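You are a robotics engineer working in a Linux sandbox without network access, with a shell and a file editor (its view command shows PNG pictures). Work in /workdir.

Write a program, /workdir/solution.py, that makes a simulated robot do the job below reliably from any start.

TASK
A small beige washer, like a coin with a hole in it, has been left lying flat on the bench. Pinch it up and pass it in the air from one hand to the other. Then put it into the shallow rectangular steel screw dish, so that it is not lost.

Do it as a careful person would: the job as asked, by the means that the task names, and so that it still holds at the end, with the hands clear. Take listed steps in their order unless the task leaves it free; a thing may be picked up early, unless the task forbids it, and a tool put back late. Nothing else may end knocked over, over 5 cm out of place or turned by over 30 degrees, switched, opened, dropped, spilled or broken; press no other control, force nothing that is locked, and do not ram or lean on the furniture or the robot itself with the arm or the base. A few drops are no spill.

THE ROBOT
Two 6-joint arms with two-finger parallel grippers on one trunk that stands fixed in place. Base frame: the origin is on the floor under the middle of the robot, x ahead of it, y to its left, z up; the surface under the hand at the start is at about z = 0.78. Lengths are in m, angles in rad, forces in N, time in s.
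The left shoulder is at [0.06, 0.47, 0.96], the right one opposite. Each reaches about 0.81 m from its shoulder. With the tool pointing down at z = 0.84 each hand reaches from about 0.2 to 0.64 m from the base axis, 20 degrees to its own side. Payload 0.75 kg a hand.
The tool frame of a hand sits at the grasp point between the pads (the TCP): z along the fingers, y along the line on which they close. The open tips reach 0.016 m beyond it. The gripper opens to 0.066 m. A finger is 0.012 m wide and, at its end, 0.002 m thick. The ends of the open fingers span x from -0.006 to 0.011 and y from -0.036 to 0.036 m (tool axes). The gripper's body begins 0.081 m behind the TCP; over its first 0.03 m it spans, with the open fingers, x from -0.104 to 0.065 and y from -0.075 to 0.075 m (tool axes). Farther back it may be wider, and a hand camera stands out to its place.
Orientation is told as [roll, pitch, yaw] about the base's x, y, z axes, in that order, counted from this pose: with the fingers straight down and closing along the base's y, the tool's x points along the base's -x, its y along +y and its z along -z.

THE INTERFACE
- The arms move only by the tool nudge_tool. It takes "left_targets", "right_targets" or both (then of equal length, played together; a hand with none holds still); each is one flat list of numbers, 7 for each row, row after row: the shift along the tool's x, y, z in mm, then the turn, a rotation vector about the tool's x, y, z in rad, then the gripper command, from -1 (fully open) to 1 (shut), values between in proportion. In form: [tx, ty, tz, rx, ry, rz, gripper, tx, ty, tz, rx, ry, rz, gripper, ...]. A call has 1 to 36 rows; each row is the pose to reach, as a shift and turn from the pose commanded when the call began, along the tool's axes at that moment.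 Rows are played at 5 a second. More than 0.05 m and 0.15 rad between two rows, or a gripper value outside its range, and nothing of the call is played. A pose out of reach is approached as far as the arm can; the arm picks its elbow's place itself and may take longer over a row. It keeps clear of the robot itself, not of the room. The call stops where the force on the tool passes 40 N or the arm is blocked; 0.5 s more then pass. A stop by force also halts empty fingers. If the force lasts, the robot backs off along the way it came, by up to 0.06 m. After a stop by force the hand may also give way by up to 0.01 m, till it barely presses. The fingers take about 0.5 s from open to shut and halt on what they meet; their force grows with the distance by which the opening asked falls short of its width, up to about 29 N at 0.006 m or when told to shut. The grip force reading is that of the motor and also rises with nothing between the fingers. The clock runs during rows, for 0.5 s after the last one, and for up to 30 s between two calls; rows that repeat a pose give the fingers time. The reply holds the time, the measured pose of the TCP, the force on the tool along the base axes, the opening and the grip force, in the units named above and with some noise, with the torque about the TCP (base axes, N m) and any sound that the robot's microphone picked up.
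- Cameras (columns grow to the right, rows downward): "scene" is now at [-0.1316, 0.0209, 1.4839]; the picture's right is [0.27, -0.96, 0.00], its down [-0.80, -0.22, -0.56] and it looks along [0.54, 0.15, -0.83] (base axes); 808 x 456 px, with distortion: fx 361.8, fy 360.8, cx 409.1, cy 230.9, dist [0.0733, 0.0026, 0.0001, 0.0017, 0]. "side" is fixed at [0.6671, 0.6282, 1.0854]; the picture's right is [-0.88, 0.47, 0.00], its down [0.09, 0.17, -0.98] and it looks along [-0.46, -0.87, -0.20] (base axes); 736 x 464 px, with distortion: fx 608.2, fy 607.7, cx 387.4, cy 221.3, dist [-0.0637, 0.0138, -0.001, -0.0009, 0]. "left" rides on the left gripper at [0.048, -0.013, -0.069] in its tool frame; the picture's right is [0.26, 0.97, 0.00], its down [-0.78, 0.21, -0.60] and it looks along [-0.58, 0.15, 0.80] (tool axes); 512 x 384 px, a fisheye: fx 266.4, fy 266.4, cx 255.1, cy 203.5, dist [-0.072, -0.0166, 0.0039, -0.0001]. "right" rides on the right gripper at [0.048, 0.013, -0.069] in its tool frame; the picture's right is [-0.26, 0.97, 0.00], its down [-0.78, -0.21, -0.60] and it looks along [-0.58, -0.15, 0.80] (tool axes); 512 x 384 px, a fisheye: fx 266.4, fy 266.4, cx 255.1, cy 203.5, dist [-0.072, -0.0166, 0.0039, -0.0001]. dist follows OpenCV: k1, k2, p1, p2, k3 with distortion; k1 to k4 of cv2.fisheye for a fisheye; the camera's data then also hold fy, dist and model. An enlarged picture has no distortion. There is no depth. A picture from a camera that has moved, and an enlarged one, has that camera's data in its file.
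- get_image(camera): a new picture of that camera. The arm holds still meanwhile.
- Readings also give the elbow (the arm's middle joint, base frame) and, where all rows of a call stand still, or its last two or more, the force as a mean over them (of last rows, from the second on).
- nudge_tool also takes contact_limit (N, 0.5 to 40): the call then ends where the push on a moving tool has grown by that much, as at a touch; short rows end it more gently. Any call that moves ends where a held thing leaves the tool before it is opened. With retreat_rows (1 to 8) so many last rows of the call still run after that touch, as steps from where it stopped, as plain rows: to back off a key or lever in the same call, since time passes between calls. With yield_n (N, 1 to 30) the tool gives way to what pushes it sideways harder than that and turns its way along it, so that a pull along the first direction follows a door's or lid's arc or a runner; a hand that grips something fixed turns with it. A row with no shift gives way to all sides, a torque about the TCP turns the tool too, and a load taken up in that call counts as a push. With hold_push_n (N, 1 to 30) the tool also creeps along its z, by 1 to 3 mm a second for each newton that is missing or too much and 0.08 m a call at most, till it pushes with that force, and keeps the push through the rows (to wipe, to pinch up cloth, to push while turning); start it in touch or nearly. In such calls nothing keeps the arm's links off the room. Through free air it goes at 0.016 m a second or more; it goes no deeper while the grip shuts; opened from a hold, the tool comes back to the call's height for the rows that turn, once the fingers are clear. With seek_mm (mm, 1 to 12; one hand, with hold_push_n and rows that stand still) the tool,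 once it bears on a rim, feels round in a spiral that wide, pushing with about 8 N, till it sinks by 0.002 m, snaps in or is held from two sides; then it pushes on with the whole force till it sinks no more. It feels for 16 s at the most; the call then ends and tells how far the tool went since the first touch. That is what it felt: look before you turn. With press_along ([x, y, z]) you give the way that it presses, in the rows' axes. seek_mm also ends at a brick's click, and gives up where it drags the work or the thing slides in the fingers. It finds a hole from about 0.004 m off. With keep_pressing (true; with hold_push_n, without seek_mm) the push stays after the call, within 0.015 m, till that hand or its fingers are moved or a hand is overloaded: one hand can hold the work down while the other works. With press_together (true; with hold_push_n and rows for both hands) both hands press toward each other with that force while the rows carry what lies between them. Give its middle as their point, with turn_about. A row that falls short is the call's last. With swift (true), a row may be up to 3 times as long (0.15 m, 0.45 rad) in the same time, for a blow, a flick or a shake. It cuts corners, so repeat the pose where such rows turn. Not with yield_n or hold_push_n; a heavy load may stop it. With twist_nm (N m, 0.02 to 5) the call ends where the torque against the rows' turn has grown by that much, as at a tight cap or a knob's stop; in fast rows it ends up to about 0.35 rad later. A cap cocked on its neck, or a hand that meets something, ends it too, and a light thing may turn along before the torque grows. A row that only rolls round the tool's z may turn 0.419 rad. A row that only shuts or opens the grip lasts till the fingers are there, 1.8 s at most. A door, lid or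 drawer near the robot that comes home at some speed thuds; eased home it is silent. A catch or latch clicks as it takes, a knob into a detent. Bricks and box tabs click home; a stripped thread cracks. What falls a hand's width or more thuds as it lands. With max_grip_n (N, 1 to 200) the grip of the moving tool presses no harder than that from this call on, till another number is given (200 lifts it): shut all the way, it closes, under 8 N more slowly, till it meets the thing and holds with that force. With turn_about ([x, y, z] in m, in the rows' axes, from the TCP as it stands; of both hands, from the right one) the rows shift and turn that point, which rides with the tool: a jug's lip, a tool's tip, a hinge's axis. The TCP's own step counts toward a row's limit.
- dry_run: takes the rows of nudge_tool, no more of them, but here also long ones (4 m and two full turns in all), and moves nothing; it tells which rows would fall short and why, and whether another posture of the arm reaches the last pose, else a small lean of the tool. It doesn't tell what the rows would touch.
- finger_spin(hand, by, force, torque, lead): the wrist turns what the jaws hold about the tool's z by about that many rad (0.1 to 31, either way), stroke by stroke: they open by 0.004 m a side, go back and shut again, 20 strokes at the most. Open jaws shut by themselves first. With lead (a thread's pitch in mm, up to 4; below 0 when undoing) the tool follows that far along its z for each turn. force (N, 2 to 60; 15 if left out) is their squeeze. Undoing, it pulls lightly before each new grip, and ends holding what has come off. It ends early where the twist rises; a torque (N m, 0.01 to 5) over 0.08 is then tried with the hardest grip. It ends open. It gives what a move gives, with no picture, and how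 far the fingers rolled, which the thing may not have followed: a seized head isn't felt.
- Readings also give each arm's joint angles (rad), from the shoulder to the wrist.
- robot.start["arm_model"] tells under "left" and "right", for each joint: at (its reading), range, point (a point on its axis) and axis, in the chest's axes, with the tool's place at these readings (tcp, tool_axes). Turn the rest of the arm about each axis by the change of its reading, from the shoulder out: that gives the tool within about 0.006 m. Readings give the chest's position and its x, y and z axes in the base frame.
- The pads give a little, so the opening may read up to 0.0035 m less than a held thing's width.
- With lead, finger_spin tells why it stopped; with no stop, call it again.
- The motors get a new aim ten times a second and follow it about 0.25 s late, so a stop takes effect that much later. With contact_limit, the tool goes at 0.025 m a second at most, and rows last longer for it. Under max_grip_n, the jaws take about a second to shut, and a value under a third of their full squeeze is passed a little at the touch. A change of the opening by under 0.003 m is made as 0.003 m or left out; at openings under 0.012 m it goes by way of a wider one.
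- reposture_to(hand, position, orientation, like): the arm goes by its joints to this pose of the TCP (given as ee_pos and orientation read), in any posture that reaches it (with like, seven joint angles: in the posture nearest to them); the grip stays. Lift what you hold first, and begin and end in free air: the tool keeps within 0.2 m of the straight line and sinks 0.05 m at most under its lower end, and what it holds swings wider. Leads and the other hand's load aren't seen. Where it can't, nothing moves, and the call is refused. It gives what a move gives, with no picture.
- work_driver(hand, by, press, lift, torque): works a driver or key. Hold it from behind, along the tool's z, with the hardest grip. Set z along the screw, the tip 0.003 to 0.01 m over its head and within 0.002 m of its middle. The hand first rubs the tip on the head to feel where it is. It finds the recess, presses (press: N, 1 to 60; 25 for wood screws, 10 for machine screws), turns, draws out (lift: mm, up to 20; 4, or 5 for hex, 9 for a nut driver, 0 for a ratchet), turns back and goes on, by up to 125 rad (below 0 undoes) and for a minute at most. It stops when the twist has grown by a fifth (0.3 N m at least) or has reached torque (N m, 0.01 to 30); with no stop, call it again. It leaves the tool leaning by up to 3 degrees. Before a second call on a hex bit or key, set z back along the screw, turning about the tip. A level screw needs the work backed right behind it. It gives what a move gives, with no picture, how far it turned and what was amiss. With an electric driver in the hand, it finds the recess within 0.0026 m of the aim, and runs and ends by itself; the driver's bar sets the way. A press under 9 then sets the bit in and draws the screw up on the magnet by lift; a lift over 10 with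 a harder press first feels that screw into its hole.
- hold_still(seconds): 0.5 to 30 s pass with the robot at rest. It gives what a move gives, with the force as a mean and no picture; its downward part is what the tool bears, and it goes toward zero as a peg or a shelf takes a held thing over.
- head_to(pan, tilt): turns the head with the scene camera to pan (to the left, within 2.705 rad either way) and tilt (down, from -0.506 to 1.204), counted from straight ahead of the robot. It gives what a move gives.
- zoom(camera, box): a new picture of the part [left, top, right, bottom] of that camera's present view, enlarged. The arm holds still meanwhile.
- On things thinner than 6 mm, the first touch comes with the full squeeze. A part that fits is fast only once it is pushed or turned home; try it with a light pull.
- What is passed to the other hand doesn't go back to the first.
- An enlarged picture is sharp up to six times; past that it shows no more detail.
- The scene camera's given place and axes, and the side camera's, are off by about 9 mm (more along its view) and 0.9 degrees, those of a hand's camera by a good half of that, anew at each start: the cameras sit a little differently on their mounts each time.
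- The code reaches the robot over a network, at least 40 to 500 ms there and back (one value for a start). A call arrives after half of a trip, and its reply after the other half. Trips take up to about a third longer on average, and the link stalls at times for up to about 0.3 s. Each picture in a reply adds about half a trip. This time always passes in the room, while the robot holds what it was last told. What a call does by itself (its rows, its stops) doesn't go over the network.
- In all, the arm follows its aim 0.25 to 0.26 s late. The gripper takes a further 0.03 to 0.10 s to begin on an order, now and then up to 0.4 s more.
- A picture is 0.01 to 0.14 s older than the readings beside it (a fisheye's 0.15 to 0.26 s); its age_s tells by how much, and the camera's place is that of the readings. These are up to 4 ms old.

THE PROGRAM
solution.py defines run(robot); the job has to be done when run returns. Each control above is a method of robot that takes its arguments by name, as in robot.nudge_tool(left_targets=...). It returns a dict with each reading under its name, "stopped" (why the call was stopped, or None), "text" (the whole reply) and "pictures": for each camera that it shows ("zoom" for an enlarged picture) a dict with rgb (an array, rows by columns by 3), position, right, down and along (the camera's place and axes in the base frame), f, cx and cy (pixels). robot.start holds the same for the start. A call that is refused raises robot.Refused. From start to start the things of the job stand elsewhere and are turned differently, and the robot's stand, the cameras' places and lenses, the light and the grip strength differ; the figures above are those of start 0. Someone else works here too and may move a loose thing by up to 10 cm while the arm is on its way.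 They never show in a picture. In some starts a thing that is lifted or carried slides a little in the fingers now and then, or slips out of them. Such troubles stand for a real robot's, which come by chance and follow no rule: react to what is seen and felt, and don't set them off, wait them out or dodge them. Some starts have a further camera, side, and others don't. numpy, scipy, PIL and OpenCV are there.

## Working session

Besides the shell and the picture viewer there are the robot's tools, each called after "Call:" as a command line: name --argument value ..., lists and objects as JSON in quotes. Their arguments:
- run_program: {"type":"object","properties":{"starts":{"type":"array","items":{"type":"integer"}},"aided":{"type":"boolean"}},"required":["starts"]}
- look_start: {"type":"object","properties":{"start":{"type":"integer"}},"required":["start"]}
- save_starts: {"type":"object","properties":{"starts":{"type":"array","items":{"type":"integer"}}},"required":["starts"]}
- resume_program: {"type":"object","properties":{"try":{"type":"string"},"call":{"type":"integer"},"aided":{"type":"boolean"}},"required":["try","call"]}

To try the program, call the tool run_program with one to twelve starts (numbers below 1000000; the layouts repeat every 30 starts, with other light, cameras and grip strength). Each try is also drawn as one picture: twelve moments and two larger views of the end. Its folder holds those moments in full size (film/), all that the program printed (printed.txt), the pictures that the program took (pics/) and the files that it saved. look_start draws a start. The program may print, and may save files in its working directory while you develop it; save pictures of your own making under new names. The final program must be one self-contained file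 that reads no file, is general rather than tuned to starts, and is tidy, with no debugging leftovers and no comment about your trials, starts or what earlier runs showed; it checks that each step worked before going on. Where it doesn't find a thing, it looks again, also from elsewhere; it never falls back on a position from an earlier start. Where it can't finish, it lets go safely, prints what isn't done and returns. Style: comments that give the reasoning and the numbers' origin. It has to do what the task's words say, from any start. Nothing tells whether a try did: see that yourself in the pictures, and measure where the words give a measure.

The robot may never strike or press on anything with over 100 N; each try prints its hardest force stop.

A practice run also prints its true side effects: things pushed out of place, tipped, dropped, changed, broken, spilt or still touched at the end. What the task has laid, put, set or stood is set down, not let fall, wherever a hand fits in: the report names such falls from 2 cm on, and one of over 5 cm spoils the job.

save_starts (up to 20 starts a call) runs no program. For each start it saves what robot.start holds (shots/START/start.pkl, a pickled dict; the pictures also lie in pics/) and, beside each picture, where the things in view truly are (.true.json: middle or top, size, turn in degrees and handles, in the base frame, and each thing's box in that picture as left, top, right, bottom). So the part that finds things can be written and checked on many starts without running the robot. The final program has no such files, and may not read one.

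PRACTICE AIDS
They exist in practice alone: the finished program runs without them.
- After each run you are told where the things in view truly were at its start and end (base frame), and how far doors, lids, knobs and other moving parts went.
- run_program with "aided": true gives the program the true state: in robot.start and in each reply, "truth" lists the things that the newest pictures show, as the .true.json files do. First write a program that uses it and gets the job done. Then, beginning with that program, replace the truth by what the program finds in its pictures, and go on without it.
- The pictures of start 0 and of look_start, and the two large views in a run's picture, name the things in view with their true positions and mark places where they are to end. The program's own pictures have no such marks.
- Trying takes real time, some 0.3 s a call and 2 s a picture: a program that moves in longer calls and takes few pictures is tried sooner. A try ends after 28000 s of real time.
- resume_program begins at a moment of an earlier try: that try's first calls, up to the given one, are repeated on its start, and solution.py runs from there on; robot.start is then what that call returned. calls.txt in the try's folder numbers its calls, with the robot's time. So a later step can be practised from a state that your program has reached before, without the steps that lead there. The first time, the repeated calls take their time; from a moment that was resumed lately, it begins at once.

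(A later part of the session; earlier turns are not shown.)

```bash
cd /workdir; cat > summ.py <<'E'
import pickle, json, glob
for s in range(30):
    d=pickle.load(open(f'shots/{s}/start.pkl','rb'))
    things={}
    for f in glob.glob(f'shots/{s}/pics/*.true.json'):
        for t in json.load(open(f))['things']:
            if 'centre' in t: things.setdefault((t['name'],tuple(t['centre'])),t)
    w=[t for (n,c),t in things.items() if n=='washer']
    di=[t for (n,c),t in things.items() if n=='screw dish']
    print(s, list(d['pictures']), 'W',[(t['centre'],t['size'],t['foot_top_z']) for t in w],'D',[(t['centre'],t['size'],t['yaw']) for t in di], 'L',d['left_ee_pos'],'R',d['right_ee_pos'], d['head pan, tilt'], d['chest position'])
    print('     ',[(n,c) for (n,c) in things if n not in('washer','screw dish')])
E
python3 summ.py
```

```text
0 ['scene', 'right', 'left', 'side'] W [([0.36, 0.011, 0.781], [0.018, 0.018, 0.003], [0.78, 0.783])] D [([0.49, 0.0, 0.787], [0.1, 0.07, 0.014], -90.0)] L [0.3172, 0.1581, 1.0426] R [0.3366, -0.1086, 0.9802] [0.271, 0.976] [-0.0, -0.0001, 0.96]
      [('fan rotor', (0.397, -0.26, 0.885)), ('scorched fuse', (0.321, -0.13, 0.783)), ('battery', (0.3, -0.062, 0.787)), ('fume fan switch', (0.359, -0.215, 0.802)), ('fume fan', (0.4, -0.26, 0.867)), ('battery', (0.3, 0.012, 0.787)), ('black test lead', (0.349, 0.189, 0.789)), ('red test lead', (0.317, 0.319, 0.793)), ('bench power supply switch', (0.564, -0.224, 0.814)), ('black meter plug', (0.338, 0.358, 0.812)), ('red meter plug', (0.351, 0.359, 0.812)), ('fume fan plug', (0.44, -0.403, 0.88)), ('voltage dial', (0.556, -0.278, 0.813))]
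1 ['scene', 'right', 'left', 'side'] W [([0.385, -0.109, 0.781], [0.018, 0.018, 0.003], [0.78, 0.783])] D [([0.49, 0.0, 0.787], [0.1, 0.07, 0.014], -90.0)] L [0.334, 0.1188, 1.0112] R [0.2996, -0.1893, 1.0841] [0.25, 0.827] [-0.0, 0.0003, 0.96]
      [('fan rotor', (0.397, -0.26, 0.885)), ('black test lead', (0.349, 0.189, 0.789)), ('battery', (0.3, 0.012, 0.787)), ('fume fan', (0.4, -0.26, 0.867)), ('fume fan switch', (0.359, -0.215, 0.802)), ('battery', (0.3, -0.062, 0.787)), ('red test lead', (0.317, 0.319, 0.793)), ('scorched fuse', (0.321, -0.13, 0.783)), ('black meter plug', (0.338, 0.358, 0.812)), ('red meter plug', (0.351, 0.359, 0.812)), ('black test probe', (0.511, 0.26, 0.785)), ('fork terminal', (0.46, 0.292, 0.785)), ('fume fan plug', (0.44, -0.403, 0.88))]
2 ['scene', 'right', 'left', 'side'] W [([0.379, 0.011, 0.781], [0.018, 0.018, 0.003], [0.78, 0.783])] D [([0.49, 0.0, 0.787], [0.1, 0.07, 0.014], -90.0)] L [0.2625, 0.1231, 1.0947] R [0.3333, -0.1185, 0.9794] [-0.213, 0.737] [0.0002, 0.0001, 0.96]
      [('fan rotor', (0.397, -0.26, 0.885)), ('scorched fuse', (0.321, -0.13, 0.783)), ('battery', (0.3, -0.062, 0.787)), ('fume fan switch', (0.359, -0.215, 0.802)), ('fume fan', (0.4, -0.26, 0.867)), ('battery', (0.3, 0.012, 0.787)), ('bench power supply switch', (0.564, -0.224, 0.814)), ('fume fan plug', (0.44, -0.403, 0.88)), ('black test lead', (0.349, 0.189, 0.789)), ('voltage dial', (0.556, -0.278, 0.813)), ('fume fan cord', (0.429, -0.37, 0.802)), ('soldering iron cord', (0.623, -0.081, 0.785)), ('red test lead', (0.317, 0.319, 0.793))]
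3 ['scene', 'right', 'left', 'side'] W [([0.354, -0.065, 0.781], [0.018, 0.018, 0.003], [0.78, 0.783])] D [([0.49, 0.0, 0.787], [0.1, 0.07, 0.014], -90.0)] L [0.344, 0.0842, 0.979] R [0.3193, -0.1531, 1.0286] [0.014, 0.929] [0.0002, 0.0001, 0.9601]
      [('fan rotor', (0.397, -0.26, 0.885)), ('battery', (0.3, 0.012, 0.787)), ('black test lead', (0.349, 0.189, 0.789)), ('fume fan', (0.4, -0.26, 0.867)), ('fume fan switch', (0.359, -0.215, 0.802)), ('scorched fuse', (0.321, -0.13, 0.783)), ('battery', (0.3, -0.062, 0.787)), ('red test lead', (0.317, 0.319, 0.793)), ('black test probe', (0.511, 0.26, 0.785)), ('fork terminal', (0.46, 0.292, 0.785)), ('fume fan plug', (0.44, -0.403, 0.88)), ('black meter plug', (0.338, 0.358, 0.812)), ('red meter plug', (0.351, 0.359, 0.812))]
4 ['scene', 'right', 'left', 'side'] W [([0.349, 0.01, 0.781], [0.018, 0.018, 0.003], [0.78, 0.783])] D [] L [0.3302, 0.1293, 1.0234] R [0.4163, -0.2499, 1.0142] [0.243, 0.892] [-0.0001, -0.0001, 0.9599]
      [('fan rotor', (0.447, -0.31, 0.885)), ('fume fan', (0.45, -0.31, 0.867)), ('fume fan switch', (0.409, -0.265, 0.802)), ('fume fan plug', (0.49, -0.453, 0.88)), ('scorched fuse', (0.371, -0.18, 0.783)), ('black test lead', (0.399, 0.139, 0.789)), ('battery', (0.35, -0.112, 0.787)), ('red test lead', (0.367, 0.269, 0.793)), ('fume fan cord', (0.479, -0.42, 0.802)), ('bench power supply switch', (0.614, -0.274, 0.814)), ('voltage dial', (0.606, -0.328, 0.813)), ('black meter plug', (0.388, 0.308, 0.812)), ('battery', (0.35, -0.038, 0.787)), ('red meter plug', (0.401, 0.309, 0.812))]
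5 ['scene', 'right', 'left', 'side'] W [([0.468, -0.11, 0.781], [0.018, 0.018, 0.003], [0.78, 0.783])] D [([0.49, 0.0, 0.787], [0.1, 0.07, 0.014], -90.0)] L [0.3925, 0.1438, 0.9795] R [0.3052, -0.1799, 1.0784] [0.23, 0.688] [0.0001, -0.0001, 0.9601]
      [('black test lead', (0.349, 0.189, 0.789)), ('fan rotor', (0.397, -0.26, 0.885)), ('battery', (0.3, 0.012, 0.787)), ('black test probe', (0.511, 0.26, 0.785)), ('fork terminal', (0.46, 0.292, 0.785)), ('red test lead', (0.317, 0.319, 0.793)), ('fume fan', (0.4, -0.26, 0.867)), ('red meter plug', (0.351, 0.359, 0.812)), ('black meter plug', (0.338, 0.358, 0.812)), ('pliers', (0.607, 0.135, 0.788)), ('fume fan switch', (0.359, -0.215, 0.802)), ('battery', (0.3, -0.062, 0.787)), ('multimeter dial', (0.381, 0.388, 0.81))]
6 ['scene', 'right', 'left', 'side'] W [([0.419, 0.043, 0.781], [0.018, 0.018, 0.003], [0.78, 0.783])] D [([0.49, 0.0, 0.787], [0.1, 0.07, 0.014], -90.0)] L [0.3106, 0.1706, 1.0658] R [0.3302, -0.1279, 1.0573] [-0.04, 0.908] [0.0, -0.0, 0.96]
      [('fan rotor', (0.397, -0.26, 0.885)), ('fume fan', (0.4, -0.26, 0.867)), ('fume fan switch', (0.359, -0.215, 0.802)), ('scorched fuse', (0.321, -0.13, 0.783)), ('battery', (0.3, -0.062, 0.787)), ('black test lead', (0.349, 0.189, 0.789)), ('battery', (0.3, 0.012, 0.787)), ('red test lead', (0.317, 0.319, 0.793)), ('black meter plug', (0.338, 0.358, 0.812)), ('red meter plug', (0.351, 0.359, 0.812)), ('fume fan plug', (0.44, -0.403, 0.88)), ('fork terminal', (0.46, 0.292, 0.785)), ('multimeter dial', (0.381, 0.388, 0.81))]
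7 ['scene', 'right', 'left', 'side'] W [([0.415, -0.041, 0.781], [0.018, 0.018, 0.003], [0.78, 0.783])] D [] L [0.3818, 0.1715, 0.9801] R [0.3683, -0.1984, 1.0122] [0.031, 0.859] [0.0, -0.0, 0.9599]
      [('fan rotor', (0.397, -0.26, 0.885)), ('fume fan', (0.4, -0.26, 0.867)), ('black test lead', (0.349, 0.189, 0.789)), ('fume fan switch', (0.359, -0.215, 0.802)), ('black test probe', (0.511, 0.26, 0.785)), ('fork terminal', (0.46, 0.292, 0.785)), ('scorched fuse', (0.321, -0.13, 0.783)), ('red test lead', (0.317, 0.319, 0.793)), ('fume fan plug', (0.44, -0.403, 0.88)), ('red meter plug', (0.351, 0.359, 0.812)), ('black meter plug', (0.338, 0.358, 0.812)), ('battery', (0.3, 0.012, 0.787)), ('battery', (0.3, -0.062, 0.787)), ('multimeter dial', (0.381, 0.388, 0.81))]
8 ['scene', 'right', 'left', 'side'] W [([0.398, 0.063, 0.781], [0.018, 0.018, 0.003], [0.78, 0.783])] D [([0.49, 0.05, 0.787], [0.1, 0.07, 0.014], -90.0)] L [0.3182, 0.156, 1.0239] R [0.3444, -0.0831, 1.0382] [0.354, 0.702] [-0.0002, -0.0, 0.9601]
      [('fan rotor', (0.397, -0.21, 0.885)), ('fume fan', (0.4, -0.21, 0.867)), ('fume fan switch', (0.359, -0.165, 0.802)), ('black test lead', (0.349, 0.239, 0.789)), ('scorched fuse', (0.321, -0.08, 0.783)), ('battery', (0.3, 0.062, 0.787)), ('battery', (0.3, -0.012, 0.787)), ('red test lead', (0.317, 0.369, 0.793)), ('fume fan plug', (0.44, -0.353, 0.88)), ('bench power supply switch', (0.564, -0.174, 0.814)), ('black meter plug', (0.338, 0.408, 0.812)), ('red meter plug', (0.351, 0.409, 0.812)), ('black test probe', (0.511, 0.31, 0.785))]
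9 ['scene', 'right', 'left', 'side'] W [([0.476, 0.105, 0.781], [0.018, 0.018, 0.003], [0.78, 0.783])] D [([0.49, 0.0, 0.787], [0.1, 0.07, 0.014], -90.0)] L [0.3089, 0.1743, 1.109] R [0.3438, -0.0834, 1.0218] [0.494, 0.948] [-0.0001, -0.0001, 0.9602]
      [('fan rotor', (0.397, -0.26, 0.885)), ('battery', (0.3, -0.062, 0.787)), ('scorched fuse', (0.321, -0.13, 0.783)), ('fume fan switch', (0.359, -0.215, 0.802)), ('fume fan', (0.4, -0.26, 0.867)), ('battery', (0.3, 0.012, 0.787)), ('black test lead', (0.349, 0.189, 0.789)), ('bench power supply switch', (0.564, -0.224, 0.814)), ('fume fan plug', (0.44, -0.403, 0.88)), ('voltage dial', (0.556, -0.278, 0.813)), ('red test lead', (0.317, 0.319, 0.793)), ('black meter plug', (0.338, 0.358, 0.812)), ('red meter plug', (0.351, 0.359, 0.812))]
10 ['scene', 'right', 'left', 'side'] W [([0.464, 0.06, 0.781], [0.018, 0.018, 0.003], [0.78, 0.783])] D [] L [0.3608, 0.2112, 1.0409] R [0.2807, -0.0731, 1.0712] [0.555, 0.838] [0.0001, 0.0001, 0.96]
      [('black test lead', (0.399, 0.239, 0.789)), ('fan rotor', (0.447, -0.21, 0.885)), ('red test lead', (0.367, 0.369, 0.793)), ('battery', (0.35, 0.062, 0.787)), ('battery', (0.35, -0.012, 0.787)), ('scorched fuse', (0.371, -0.08, 0.783)), ('black meter plug', (0.388, 0.408, 0.812)), ('red meter plug', (0.401, 0.409, 0.812)), ('fume fan switch', (0.409, -0.165, 0.802)), ('fume fan', (0.45, -0.21, 0.867)), ('fork terminal', (0.51, 0.342, 0.785)), ('multimeter dial', (0.431, 0.438, 0.81)), ('black test probe', (0.561, 0.31, 0.785)), ('multimeter', (0.436, 0.439, 0.794))]
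11 ['scene', 'right', 'left', 'side'] W [([0.318, 0.064, 0.781], [0.018, 0.018, 0.003], [0.78, 0.783])] D [([0.44, 0.0, 0.787], [0.1, 0.07, 0.014], -90.0)] L [0.2963, 0.1936, 1.1044] R [0.3907, -0.1486, 0.9795] [-0.346, 0.808] [0.0003, 0.0001, 0.9599]
      [('fan rotor', (0.347, -0.26, 0.885)), ('fume fan', (0.35, -0.26, 0.867)), ('fume fan switch', (0.309, -0.215, 0.802)), ('bench power supply switch', (0.514, -0.224, 0.814)), ('scorched fuse', (0.271, -0.13, 0.783)), ('voltage dial', (0.506, -0.278, 0.813)), ('battery', (0.25, -0.062, 0.787)), ('bench power supply', (0.572, -0.26, 0.835)), ('fume fan plug', (0.39, -0.403, 0.88)), ('soldering iron cord', (0.573, -0.081, 0.785)), ('fume fan cord', (0.379, -0.37, 0.802)), ('battery', (0.25, 0.012, 0.787)), ('black test lead', (0.299, 0.189, 0.789))]
12 ['scene', 'right', 'left', 'side'] W [([0.31, -0.192, 0.781], [0.018, 0.018, 0.003], [0.78, 0.783])] D [([0.44, -0.05, 0.787], [0.1, 0.07, 0.014], -90.0)] L [0.3508, 0.05, 1.0299] R [0.4067, -0.3914, 1.0876] [-0.405, 0.972] [-0.0001, -0.0001, 0.96]
      [('fume fan plug', (0.39, -0.453, 0.88)), ('fan rotor', (0.347, -0.31, 0.885)), ('black test lead', (0.299, 0.139, 0.789)), ('fume fan', (0.35, -0.31, 0.867)), ('battery', (0.25, -0.038, 0.787)), ('fume fan cord', (0.379, -0.42, 0.802)), ('voltage dial', (0.506, -0.328, 0.813)), ('bench power supply plug', (0.62, -0.453, 0.88)), ('black test probe', (0.461, 0.21, 0.785)), ('battery', (0.25, -0.112, 0.787)), ('bench power supply', (0.572, -0.31, 0.835)), ('bench power supply switch', (0.514, -0.274, 0.814)), ('pliers', (0.557, 0.085, 0.788))]
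13 ['scene', 'right', 'left', 'side'] W [([0.347, -0.089, 0.781], [0.018, 0.018, 0.003], [0.78, 0.783])] D [([0.44, 0.05, 0.787], [0.1, 0.07, 0.014], -90.0)] L [0.3309, 0.1271, 1.0508] R [0.2679, -0.1114, 1.0776] [0.049, 0.915] [-0.0, -0.0, 0.9599]
      [('fan rotor', (0.347, -0.21, 0.885)), ('fume fan', (0.35, -0.21, 0.867)), ('fume fan switch', (0.309, -0.165, 0.802)), ('battery', (0.25, 0.062, 0.787)), ('black test lead', (0.299, 0.239, 0.789)), ('scorched fuse', (0.271, -0.08, 0.783)), ('battery', (0.25, -0.012, 0.787)), ('fume fan plug', (0.39, -0.353, 0.88)), ('black test probe', (0.461, 0.31, 0.785)), ('pliers', (0.557, 0.185, 0.788)), ('fork terminal', (0.41, 0.342, 0.785)), ('red test lead', (0.267, 0.369, 0.793)), ('bench power supply switch', (0.514, -0.174, 0.814))]
14 ['scene', 'right', 'left', 'side'] W [([0.315, 0.032, 0.781], [0.018, 0.018, 0.003], [0.78, 0.783])] D [([0.44, 0.05, 0.787], [0.1, 0.07, 0.014], -90.0)] L [0.3176, 0.1578, 1.0631] R [0.3463, -0.0719, 1.025] [0.571, 1.084] [-0.0001, -0.0001, 0.9602]
      [('fan rotor', (0.347, -0.21, 0.885)), ('fume fan', (0.35, -0.21, 0.867)), ('fume fan switch', (0.309, -0.165, 0.802)), ('scorched fuse', (0.271, -0.08, 0.783)), ('battery', (0.25, -0.012, 0.787)), ('battery', (0.25, 0.062, 0.787)), ('black test lead', (0.299, 0.239, 0.789)), ('bench power supply switch', (0.514, -0.174, 0.814)), ('voltage dial', (0.506, -0.228, 0.813)), ('fume fan plug', (0.39, -0.353, 0.88)), ('soldering iron cord', (0.573, -0.031, 0.785)), ('bench power supply', (0.572, -0.21, 0.835)), ('fume fan cord', (0.379, -0.32, 0.802))]
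15 ['scene', 'right', 'left', 'side'] W [([0.318, -0.05, 0.781], [0.018, 0.018, 0.003], [0.78, 0.783])] D [([0.44, -0.05, 0.787], [0.1, 0.07, 0.014], -90.0)] L [0.347, 0.0708, 1.0] R [0.3556, -0.2199, 1.0626] [-0.068, 1.079] [0.0, 0.0001, 0.96]
      [('fan rotor', (0.347, -0.31, 0.885)), ('black test lead', (0.299, 0.139, 0.789)), ('fume fan', (0.35, -0.31, 0.867)), ('battery', (0.25, -0.038, 0.787)), ('fume fan switch', (0.309, -0.265, 0.802)), ('black test probe', (0.461, 0.21, 0.785)), ('fork terminal', (0.41, 0.242, 0.785)), ('fume fan plug', (0.39, -0.453, 0.88)), ('scorched fuse', (0.271, -0.18, 0.783)), ('battery', (0.25, -0.112, 0.787)), ('bench power supply switch', (0.514, -0.274, 0.814)), ('red test lead', (0.267, 0.269, 0.793)), ('pliers', (0.557, 0.085, 0.788))]
16 ['scene', 'right', 'left', 'side'] W [([0.341, 0.112, 0.781], [0.018, 0.018, 0.003], [0.78, 0.783])] D [([0.49, 0.05, 0.787], [0.1, 0.07, 0.014], -90.0)] L [0.3389, 0.246, 1.0997] R [0.3411, -0.0968, 1.0304] [0.126, 0.883] [-0.0001, -0.0, 0.96]
      [('fan rotor', (0.397, -0.21, 0.885)), ('fume fan', (0.4, -0.21, 0.867)), ('fume fan switch', (0.359, -0.165, 0.802)), ('scorched fuse', (0.321, -0.08, 0.783)), ('battery', (0.3, -0.012, 0.787)), ('battery', (0.3, 0.062, 0.787)), ('fume fan plug', (0.44, -0.353, 0.88)), ('black test lead', (0.349, 0.239, 0.789)), ('bench power supply switch', (0.564, -0.174, 0.814)), ('black meter plug', (0.338, 0.408, 0.812)), ('red meter plug', (0.351, 0.409, 0.812)), ('red test lead', (0.317, 0.369, 0.793)), ('fume fan cord', (0.429, -0.32, 0.802))]
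17 ['scene', 'right', 'left', 'side'] W [([0.372, -0.128, 0.781], [0.018, 0.018, 0.003], [0.78, 0.783])] D [([0.49, 0.0, 0.787], [0.1, 0.07, 0.014], -90.0)] L [0.3393, 0.0993, 0.9795] R [0.3334, -0.2524, 1.0441] [-0.483, 1.087] [0.0, -0.0, 0.9599]
      [('fan rotor', (0.397, -0.26, 0.885)), ('black test lead', (0.349, 0.189, 0.789)), ('fume fan', (0.4, -0.26, 0.867)), ('battery', (0.3, 0.012, 0.787)), ('fume fan plug', (0.44, -0.403, 0.88)), ('fume fan switch', (0.359, -0.215, 0.802)), ('battery', (0.3, -0.062, 0.787)), ('fume fan cord', (0.429, -0.37, 0.802)), ('red test lead', (0.317, 0.319, 0.793)), ('scorched fuse', (0.321, -0.13, 0.783)), ('black test probe', (0.511, 0.26, 0.785)), ('fork terminal', (0.46, 0.292, 0.785)), ('black meter plug', (0.338, 0.358, 0.812))]
18 ['scene', 'right', 'left', 'side'] W [([0.46, 0.079, 0.781], [0.018, 0.018, 0.003], [0.78, 0.783])] D [([0.49, -0.05, 0.787], [0.1, 0.07, 0.014], -90.0)] L [0.2622, 0.1244, 1.0776] R [0.2712, -0.102, 1.0745] [0.26, 1.107] [0.0, 0.0001, 0.9601]
      [('battery', (0.3, -0.112, 0.787)), ('battery', (0.3, -0.038, 0.787)), ('black test lead', (0.349, 0.139, 0.789)), ('scorched fuse', (0.321, -0.18, 0.783)), ('fan rotor', (0.397, -0.31, 0.885)), ('red test lead', (0.317, 0.269, 0.793)), ('fume fan switch', (0.359, -0.265, 0.802)), ('black meter plug', (0.338, 0.308, 0.812)), ('red meter plug', (0.351, 0.309, 0.812)), ('fume fan', (0.4, -0.31, 0.867)), ('multimeter dial', (0.381, 0.338, 0.81)), ('fork terminal', (0.46, 0.242, 0.785)), ('multimeter', (0.386, 0.339, 0.794))]
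19 ['scene', 'right', 'left', 'side'] W [([0.363, -0.135, 0.781], [0.018, 0.018, 0.003], [0.78, 0.783])] D [([0.49, 0.0, 0.787], [0.1, 0.07, 0.014], -90.0)] L [0.3414, 0.0953, 1.0205] R [0.3822, -0.2895, 1.0515] [-0.466, 1.155] [-0.0, -0.0, 0.9602]
      [('fan rotor', (0.397, -0.26, 0.885)), ('fume fan plug', (0.44, -0.403, 0.88)), ('fume fan', (0.4, -0.26, 0.867)), ('battery', (0.3, 0.012, 0.787)), ('black test lead', (0.349, 0.189, 0.789)), ('fume fan switch', (0.359, -0.215, 0.802)), ('fume fan cord', (0.429, -0.37, 0.802)), ('battery', (0.3, -0.062, 0.787)), ('voltage dial', (0.556, -0.278, 0.813)), ('bench power supply switch', (0.564, -0.224, 0.814)), ('scorched fuse', (0.321, -0.13, 0.783)), ('red test lead', (0.317, 0.319, 0.793)), ('bench power supply', (0.622, -0.26, 0.835))]
20 ['scene', 'right', 'left', 'side'] W [([0.412, 0.038, 0.781], [0.018, 0.018, 0.003], [0.78, 0.783])] D [([0.49, 0.0, 0.787], [0.1, 0.07, 0.014], -90.0)] L [0.3208, 0.1499, 1.0351] R [0.324, -0.1433, 1.0135] [0.096, 0.695] [-0.0, -0.0, 0.9599]
      [('fan rotor', (0.397, -0.26, 0.885)), ('fume fan', (0.4, -0.26, 0.867)), ('fume fan switch', (0.359, -0.215, 0.802)), ('scorched fuse', (0.321, -0.13, 0.783)), ('battery', (0.3, -0.062, 0.787)), ('black test lead', (0.349, 0.189, 0.789)), ('battery', (0.3, 0.012, 0.787)), ('red test lead', (0.317, 0.319, 0.793)), ('black meter plug', (0.338, 0.358, 0.812)), ('red meter plug', (0.351, 0.359, 0.812)), ('fume fan plug', (0.44, -0.403, 0.88)), ('fork terminal', (0.46, 0.292, 0.785)), ('bench power supply switch', (0.564, -0.224, 0.814))]
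21 ['scene', 'right', 'left', 'side'] W [([0.382, 0.078, 0.781], [0.018, 0.018, 0.003], [0.78, 0.783])] D [([0.49, 0.0, 0.787], [0.1, 0.07, 0.014], -90.0)] L [0.3499, 0.2306, 1.0831] R [0.3387, -0.103, 0.9793] [-0.396, 0.789] [-0.0001, -0.0001, 0.9599]
      [('fan rotor', (0.397, -0.26, 0.885)), ('scorched fuse', (0.321, -0.13, 0.783)), ('battery', (0.3, -0.062, 0.787)), ('fume fan switch', (0.359, -0.215, 0.802)), ('fume fan', (0.4, -0.26, 0.867)), ('battery', (0.3, 0.012, 0.787)), ('black meter plug', (0.338, 0.358, 0.812)), ('red meter plug', (0.351, 0.359, 0.812)), ('black test lead', (0.349, 0.189, 0.789)), ('bench power supply switch', (0.564, -0.224, 0.814)), ('red test lead', (0.317, 0.319, 0.793)), ('multimeter dial', (0.381, 0.388, 0.81)), ('voltage dial', (0.556, -0.278, 0.813))]
22 ['scene', 'right', 'left', 'side'] W [([0.37, 0.05, 0.781], [0.018, 0.018, 0.003], [0.78, 0.783])] D [([0.49, 0.0, 0.787], [0.1, 0.07, 0.014], -90.0)] L [0.3107, 0.1709, 1.0663] R [0.342, -0.0917, 1.0127] [-0.063, 0.827] [-0.0001, -0.0, 0.96]
      [('fan rotor', (0.397, -0.26, 0.885)), ('battery', (0.3, -0.062, 0.787)), ('scorched fuse', (0.321, -0.13, 0.783)), ('fume fan switch', (0.359, -0.215, 0.802)), ('fume fan', (0.4, -0.26, 0.867)), ('battery', (0.3, 0.012, 0.787)), ('black test lead', (0.349, 0.189, 0.789)), ('red test lead', (0.317, 0.319, 0.793)), ('black meter plug', (0.338, 0.358, 0.812)), ('red meter plug', (0.351, 0.359, 0.812)), ('bench power supply switch', (0.564, -0.224, 0.814)), ('fume fan plug', (0.44, -0.403, 0.88)), ('voltage dial', (0.556, -0.278, 0.813))]
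23 ['scene', 'right', 'left', 'side'] W [([0.323, -0.076, 0.781], [0.018, 0.018, 0.003], [0.78, 0.783])] D [([0.49, -0.05, 0.787], [0.1, 0.07, 0.014], -90.0)] L [0.2796, 0.0789, 1.0579] R [0.3077, -0.1752, 1.0734] [0.262, 1.002] [0.0001, -0.0, 0.9602]
      [('fan rotor', (0.397, -0.31, 0.885)), ('fume fan', (0.4, -0.31, 0.867)), ('black test lead', (0.349, 0.139, 0.789)), ('fume fan switch', (0.359, -0.265, 0.802)), ('scorched fuse', (0.321, -0.18, 0.783)), ('battery', (0.3, -0.112, 0.787)), ('battery', (0.3, -0.038, 0.787)), ('red test lead', (0.317, 0.269, 0.793)), ('black meter plug', (0.338, 0.308, 0.812)), ('red meter plug', (0.351, 0.309, 0.812)), ('fume fan plug', (0.44, -0.453, 0.88)), ('fork terminal', (0.46, 0.242, 0.785)), ('multimeter dial', (0.381, 0.338, 0.81))]
24 ['scene', 'right', 'left', 'side'] W [([0.383, 0.023, 0.781], [0.018, 0.018, 0.003], [0.78, 0.783])] D [([0.49, 0.0, 0.787], [0.1, 0.07, 0.014], -90.0)] L [0.3313, 0.1234, 1.0187] R [0.335, -0.116, 1.0039] [0.401, 1.007] [0.0002, 0.0001, 0.96]
      [('fan rotor', (0.397, -0.26, 0.885)), ('scorched fuse', (0.321, -0.13, 0.783)), ('fume fan switch', (0.359, -0.215, 0.802)), ('fume fan', (0.4, -0.26, 0.867)), ('battery', (0.3, -0.062, 0.787)), ('black test lead', (0.349, 0.189, 0.789)), ('battery', (0.3, 0.012, 0.787)), ('red test lead', (0.317, 0.319, 0.793)), ('black meter plug', (0.338, 0.358, 0.812)), ('bench power supply switch', (0.564, -0.224, 0.814)), ('red meter plug', (0.351, 0.359, 0.812)), ('fume fan plug', (0.44, -0.403, 0.88)), ('black test probe', (0.511, 0.26, 0.785))]
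25 ['scene', 'right', 'left', 'side'] W [([0.513, 0.08, 0.781], [0.018, 0.018, 0.003], [0.78, 0.783])] D [] L [0.358, 0.2169, 1.0049] R [0.3863, -0.1599, 0.9795] [-0.093, 0.75] [0.0002, 0.0, 0.9599]
      [('fan rotor', (0.447, -0.26, 0.885)), ('fume fan', (0.45, -0.26, 0.867)), ('fume fan switch', (0.409, -0.215, 0.802)), ('scorched fuse', (0.371, -0.13, 0.783)), ('battery', (0.35, -0.062, 0.787)), ('black test lead', (0.399, 0.189, 0.789)), ('red test lead', (0.367, 0.319, 0.793)), ('black meter plug', (0.388, 0.358, 0.812)), ('red meter plug', (0.401, 0.359, 0.812)), ('battery', (0.35, 0.012, 0.787)), ('multimeter dial', (0.431, 0.388, 0.81)), ('fume fan plug', (0.49, -0.403, 0.88)), ('fork terminal', (0.51, 0.292, 0.785)), ('multimeter', (0.436, 0.389, 0.794))]
26 ['scene', 'right', 'left', 'side'] W [([0.365, 0.063, 0.781], [0.018, 0.018, 0.003], [0.78, 0.783])] D [([0.44, 0.0, 0.787], [0.1, 0.07, 0.014], -90.0)] L [0.3149, 0.1631, 1.0519] R [0.265, -0.1177, 1.0826] [-0.099, 0.852] [0.0001, -0.0001, 0.9601]
      [('fan rotor', (0.347, -0.26, 0.885)), ('black test lead', (0.299, 0.189, 0.789)), ('fume fan', (0.35, -0.26, 0.867)), ('fume fan switch', (0.309, -0.215, 0.802)), ('scorched fuse', (0.271, -0.13, 0.783)), ('battery', (0.25, -0.062, 0.787)), ('red test lead', (0.267, 0.319, 0.793)), ('battery', (0.25, 0.012, 0.787)), ('black meter plug', (0.288, 0.358, 0.812)), ('red meter plug', (0.301, 0.359, 0.812)), ('fork terminal', (0.41, 0.292, 0.785)), ('black test probe', (0.461, 0.26, 0.785)), ('multimeter dial', (0.331, 0.388, 0.81))]
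27 ['scene', 'right', 'left', 'side'] W [([0.32, -0.132, 0.781], [0.018, 0.018, 0.003], [0.78, 0.783])] D [([0.44, 0.0, 0.787], [0.1, 0.07, 0.014], -90.0)] L [0.3484, 0.0611, 0.978] R [0.3546, -0.222, 1.0586] [-0.192, 1.018] [0.0001, -0.0001, 0.96]
      [('fan rotor', (0.347, -0.26, 0.885)), ('battery', (0.25, 0.012, 0.787)), ('fume fan', (0.35, -0.26, 0.867)), ('black test lead', (0.299, 0.189, 0.789)), ('battery', (0.25, -0.062, 0.787)), ('fume fan plug', (0.39, -0.403, 0.88)), ('fume fan switch', (0.309, -0.215, 0.802)), ('scorched fuse', (0.271, -0.13, 0.783)), ('pliers', (0.557, 0.135, 0.788)), ('black test probe', (0.461, 0.26, 0.785)), ('bench power supply switch', (0.514, -0.224, 0.814)), ('voltage dial', (0.506, -0.278, 0.813)), ('fume fan cord', (0.379, -0.37, 0.802))]
28 ['scene', 'right', 'left', 'side'] W [([0.349, -0.137, 0.781], [0.018, 0.018, 0.003], [0.78, 0.783])] D [([0.49, -0.05, 0.787], [0.1, 0.07, 0.014], -90.0)] L [0.3454, 0.08, 0.9793] R [0.3482, -0.2784, 1.0132] [0.161, 1.091] [-0.0001, -0.0, 0.9601]
      [('fan rotor', (0.397, -0.31, 0.885)), ('fume fan', (0.4, -0.31, 0.867)), ('black test lead', (0.349, 0.139, 0.789)), ('fume fan switch', (0.359, -0.265, 0.802)), ('battery', (0.3, -0.038, 0.787)), ('fume fan plug', (0.44, -0.453, 0.88)), ('scorched fuse', (0.321, -0.18, 0.783)), ('fume fan cord', (0.429, -0.42, 0.802)), ('red test lead', (0.317, 0.269, 0.793)), ('battery', (0.3, -0.112, 0.787)), ('black test probe', (0.511, 0.21, 0.785)), ('fork terminal', (0.46, 0.242, 0.785)), ('black meter plug', (0.338, 0.308, 0.812))]
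29 ['scene', 'right', 'left', 'side'] W [([0.407, -0.094, 0.781], [0.018, 0.018, 0.003], [0.78, 0.783])] D [([0.49, 0.0, 0.787], [0.1, 0.07, 0.014], -90.0)] L [0.3405, 0.0973, 1.0122] R [0.3643, -0.2054, 1.0453] [-0.332, 0.749] [-0.0001, -0.0001, 0.9599]
      [('fan rotor', (0.397, -0.26, 0.885)), ('fume fan', (0.4, -0.26, 0.867)), ('black test lead', (0.349, 0.189, 0.789)), ('fume fan switch', (0.359, -0.215, 0.802)), ('battery', (0.3, 0.012, 0.787)), ('fume fan plug', (0.44, -0.403, 0.88)), ('scorched fuse', (0.321, -0.13, 0.783)), ('battery', (0.3, -0.062, 0.787)), ('fume fan cord', (0.429, -0.37, 0.802)), ('bench power supply switch', (0.564, -0.224, 0.814)), ('red test lead', (0.317, 0.319, 0.793)), ('voltage dial', (0.556, -0.278, 0.813)), ('black test probe', (0.511, 0.26, 0.785))]
```

```bash
cd /workdir; mkdir -p v; cat > mont.py <<'E'
import sys, cv2, numpy as np
def mont(files, cols, out, scale=1.0, labels=None):
    ims=[cv2.imread(f) if isinstance(f,str) else f for f in files]
    h=max(i.shape[0] for i in ims); w=max(i.shape[1] for i in ims)
    rows=(len(ims)+cols-1)//cols
    M=np.zeros((rows*h,cols*w,3),np.uint8)
    for k,i in enumerate(ims):
        i=i.copy()
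        lab=labels[k] if labels else (files[k][-24:] if isinstance(files[k],str) else str(k))
        cv2.putText(i,lab,(4,16),0,0.55,(0,255,255),1)
        M[k//cols*h:k//cols*h+i.shape[0],k%cols*w:k%cols*w+i.shape[1]]=i
    if scale!=1: M=cv2.resize(M,None,fx=scale,fy=scale,interpolation=cv2.INTER_AREA if scale<1 else cv2.INTER_CUBIC)
    cv2.imwrite(out,M)
if __name__=='__main__':
    mont(sys.argv[4:],int(sys.argv[1]),sys.argv[3],float(sys.argv[2]))
E
python3 mont.py 2 1 v/a.png shots/{1,2,3,4,5,6}/pics/000_scene.png
```

```text
(no output)
```

View /workdir/v/a.png

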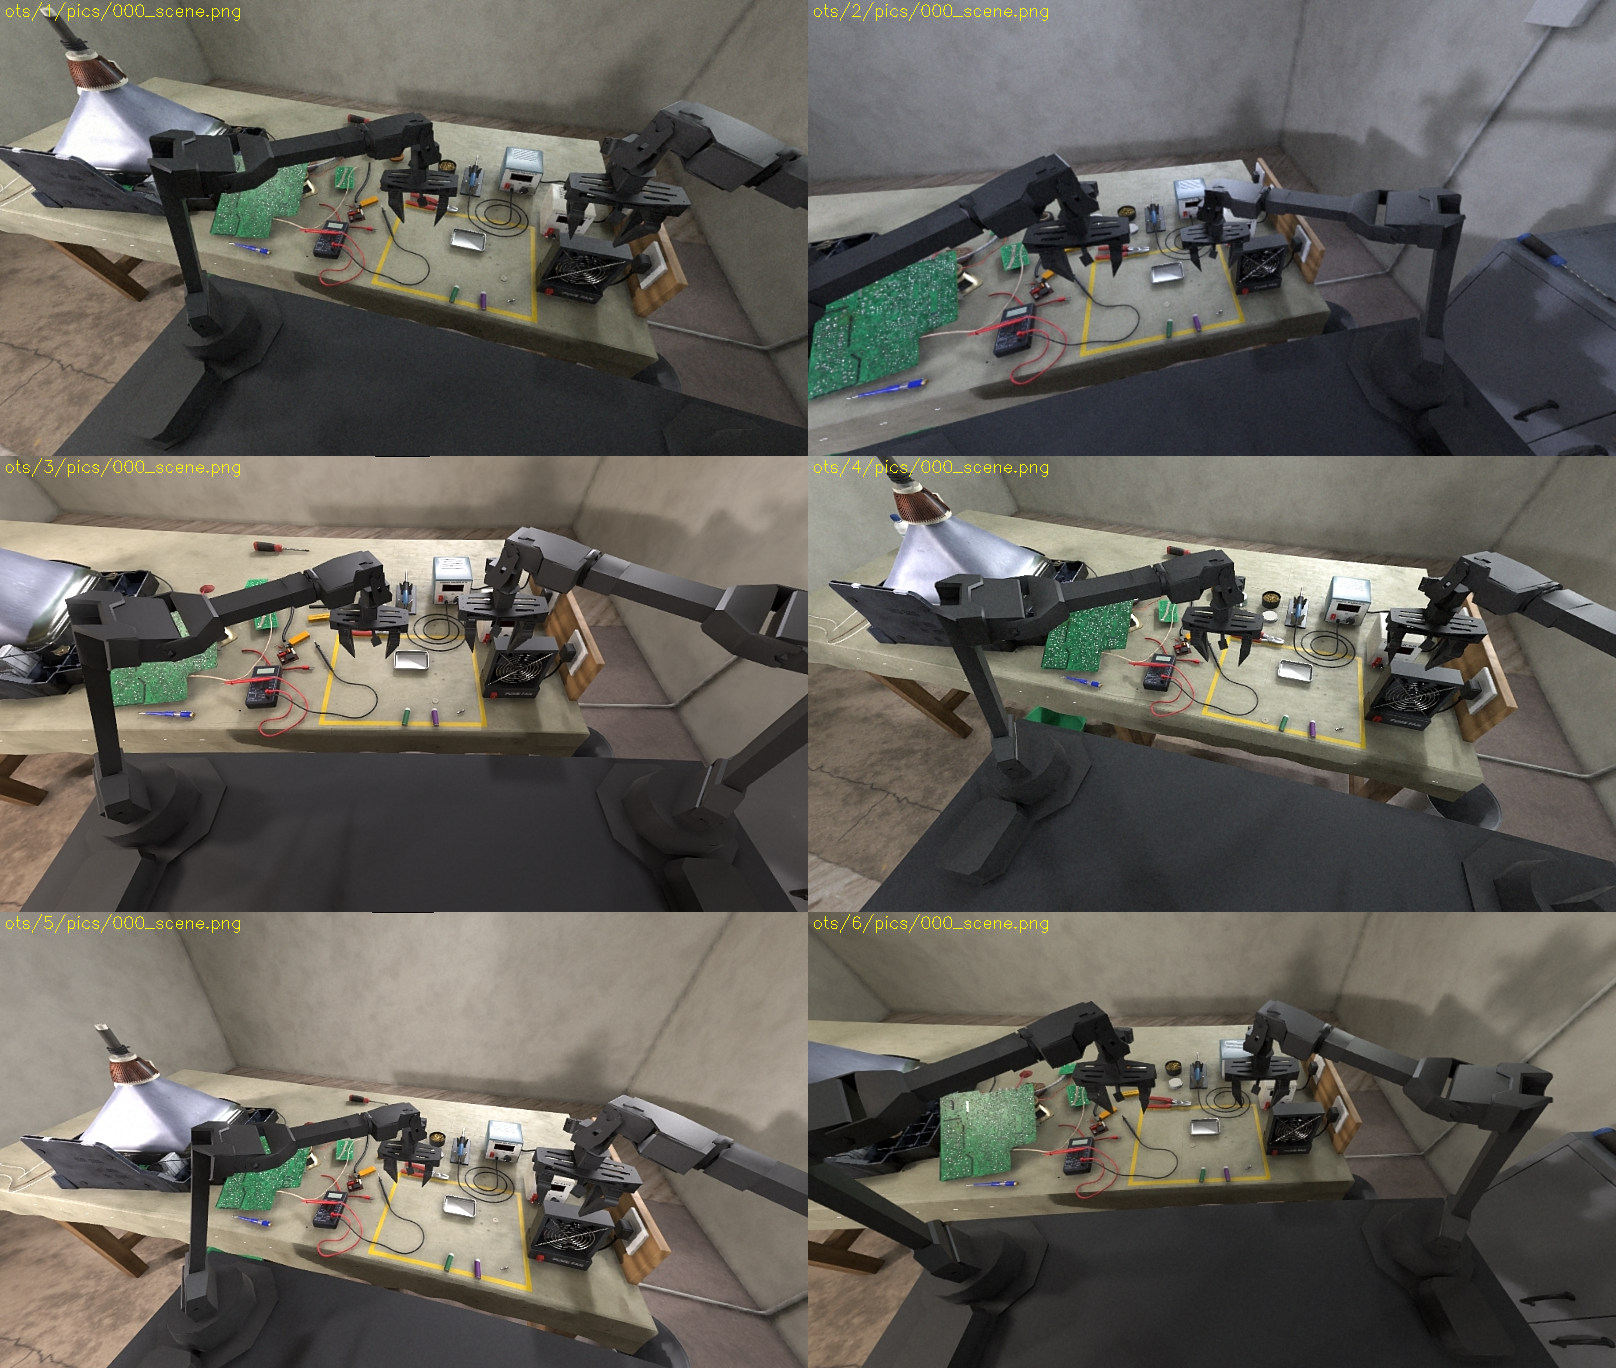

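```bash
cd /workdir; python3 mont.py 3 1 v/a.png shots/{0,1,3}/pics/000_left.png shots/{0,1,3}/pics/000_right.png; python3 -c "
import pickle
for s in range(0,30,3):
    d=pickle.load(open(f'shots/{s}/start.pkl','rb'))
    for c,p in d['pictures'].items(): print(s,c,p['rgb'].shape,p['f'],p['cx'],p['cy'],p['dist'],p['position'] if c in('scene','side') else '')
"
```

```text
0 scene (456, 808, 3) 361.8 409.1 230.9 [0.0733 0.0026 0.0001 0.0017 0.    ] [-0.1316  0.0209  1.4839]
0 right (384, 512, 3) 266.4 255.1 203.5 [-0.072  -0.0166  0.0039 -0.0001] 
0 left (384, 512, 3) 266.4 255.1 203.5 [-0.072  -0.0166  0.0039 -0.0001] 
0 side (464, 736, 3) 608.2 387.4 221.3 [-0.0637  0.0138 -0.001  -0.0009  0.    ] [0.6671 0.6282 1.0854]
3 scene (456, 808, 3) 322.9 409.1 230.9 [0.0733 0.0026 0.0001 0.0017 0.    ] [-1.2540e-01  1.1000e-03  1.4877e+00]
3 right (384, 512, 3) 266.4 255.1 203.5 [-0.072  -0.0166  0.0039 -0.0001] 
3 left (384, 512, 3) 266.4 255.1 203.5 [-0.072  -0.0166  0.0039 -0.0001] 
3 side (464, 736, 3) 566.0 387.4 221.3 [-0.0637  0.0138 -0.001  -0.0009  0.    ] [0.9837 0.1345 1.085 ]
6 scene (456, 808, 3) 275.5 409.1 230.9 [0.0733 0.0026 0.0001 0.0017 0.    ] [-0.1241 -0.0033  1.4894]
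6 right (384, 512, 3) 266.4 255.1 203.5 [-0.072  -0.0166  0.0039 -0.0001] 
6 left (384, 512, 3) 266.4 255.1 203.5 [-0.072  -0.0166  0.0039 -0.0001] 
6 side (464, 736, 3) 579.7 387.4 221.3 [-0.0637  0.0138 -0.001  -0.0009  0.    ] [ 0.9551 -0.2333  1.143 ]
9 scene (456, 808, 3) 340.0 409.1 230.9 [0.0733 0.0026 0.0001 0.0017 0.    ] [-0.1363  0.0381  1.4862]
9 right (384, 512, 3) 266.4 255.1 203.5 [-0.072  -0.0166  0.0039 -0.0001] 
9 left (384, 512, 3) 266.4 255.1 203.5 [-0.072  -0.0166  0.0039 -0.0001] 
9 side (464, 736, 3) 608.2 387.4 221.3 [-0.0637  0.0138 -0.001  -0.0009  0.    ] [0.876  0.4083 1.2075]
12 scene (456, 808, 3) 281.1 409.1 230.9 [0.0733 0.0026 0.0001 0.0017 0.    ] [-0.1348 -0.0309  1.4842]
12 right (384, 512, 3) 266.4 255.1 203.5 [-0.072  -0.0166  0.0039 -0.0001] 
12 left (384, 512, 3) 266.4 255.1 203.5 [-0.072  -0.0166  0.0039 -0.0001] 
12 side (464, 736, 3) 608.2 387.4 221.3 [-0.0637  0.0138 -0.001  -0.0009  0.    ] [-0.3218 -0.5147  1.2092]
15 scene (456, 808, 3) 272.6 409.1 230.9 [0.0733 0.0026 0.0001 0.0017 0.    ] [-0.1365 -0.0048  1.4763]
15 right (384, 512, 3) 266.4 255.1 203.5 [-0.072  -0.0166  0.0039 -0.0001] 
15 left (384, 512, 3) 266.4 255.1 203.5 [-0.072  -0.0166  0.0039 -0.0001] 
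15 side (464, 736, 3) 608.2 387.4 221.3 [-0.0637  0.0138 -0.001  -0.0009  0.    ] [-0.2784 -0.4708  1.134 ]
18 scene (456, 808, 3) 299.1 409.1 230.9 [0.0733 0.0026 0.0001 0.0017 0.    ] [-0.141   0.0176  1.4742]
18 right (384, 512, 3) 266.4 255.1 203.5 [-0.072  -0.0166  0.0039 -0.0001] 
18 left (384, 512, 3) 266.4 255.1 203.5 [-0.072  -0.0166  0.0039 -0.0001] 
18 side (464, 736, 3) 600.9 387.4 221.3 [-0.0637  0.0138 -0.001  -0.0009  0.    ] [ 0.8989 -0.3359  1.2142]
21 scene (456, 808, 3) 315.0 409.1 230.9 [0.0733 0.0026 0.0001 0.0017 0.    ] [-0.1239 -0.0347  1.4996]
21 right (384, 512, 3) 266.4 255.1 203.5 [-0.072  -0.0166  0.0039 -0.0001] 
21 left (384, 512, 3) 266.4 255.1 203.5 [-0.072  -0.0166  0.0039 -0.0001] 
21 side (464, 736, 3) 608.2 387.4 221.3 [-0.0637  0.0138 -0.001  -0.0009  0.    ] [1.2945 0.4395 1.1892]
24 scene (456, 808, 3) 269.0 409.1 230.9 [0.0733 0.0026 0.0001 0.0017 0.    ] [-0.137   0.0298  1.4816]
24 right (384, 512, 3) 266.4 255.1 203.5 [-0.072  -0.0166  0.0039 -0.0001] 
24 left (384, 512, 3) 266.4 255.1 203.5 [-0.072  -0.0166  0.0039 -0.0001] 
24 side (464, 736, 3) 570.2 387.4 221.3 [-0.0637  0.0138 -0.001  -0.0009  0.    ] [ 0.9752 -0.1934  1.1177]
27 scene (456, 808, 3) 291.7 409.1 230.9 [0.0733 0.0026 0.0001 0.0017 0.    ] [-0.1331 -0.0143  1.4807]
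27 right (384, 512, 3) 266.4 255.1 203.5 [-0.072  -0.0166  0.0039 -0.0001] 
27 left (384, 512, 3) 266.4 255.1 203.5 [-0.072  -0.0166  0.0039 -0.0001] 
27 side (464, 736, 3) 604.1 387.4 221.3 [-0.0637  0.0138 -0.001  -0.0009  0.    ] [0.9198 0.0016 1.2042]
```

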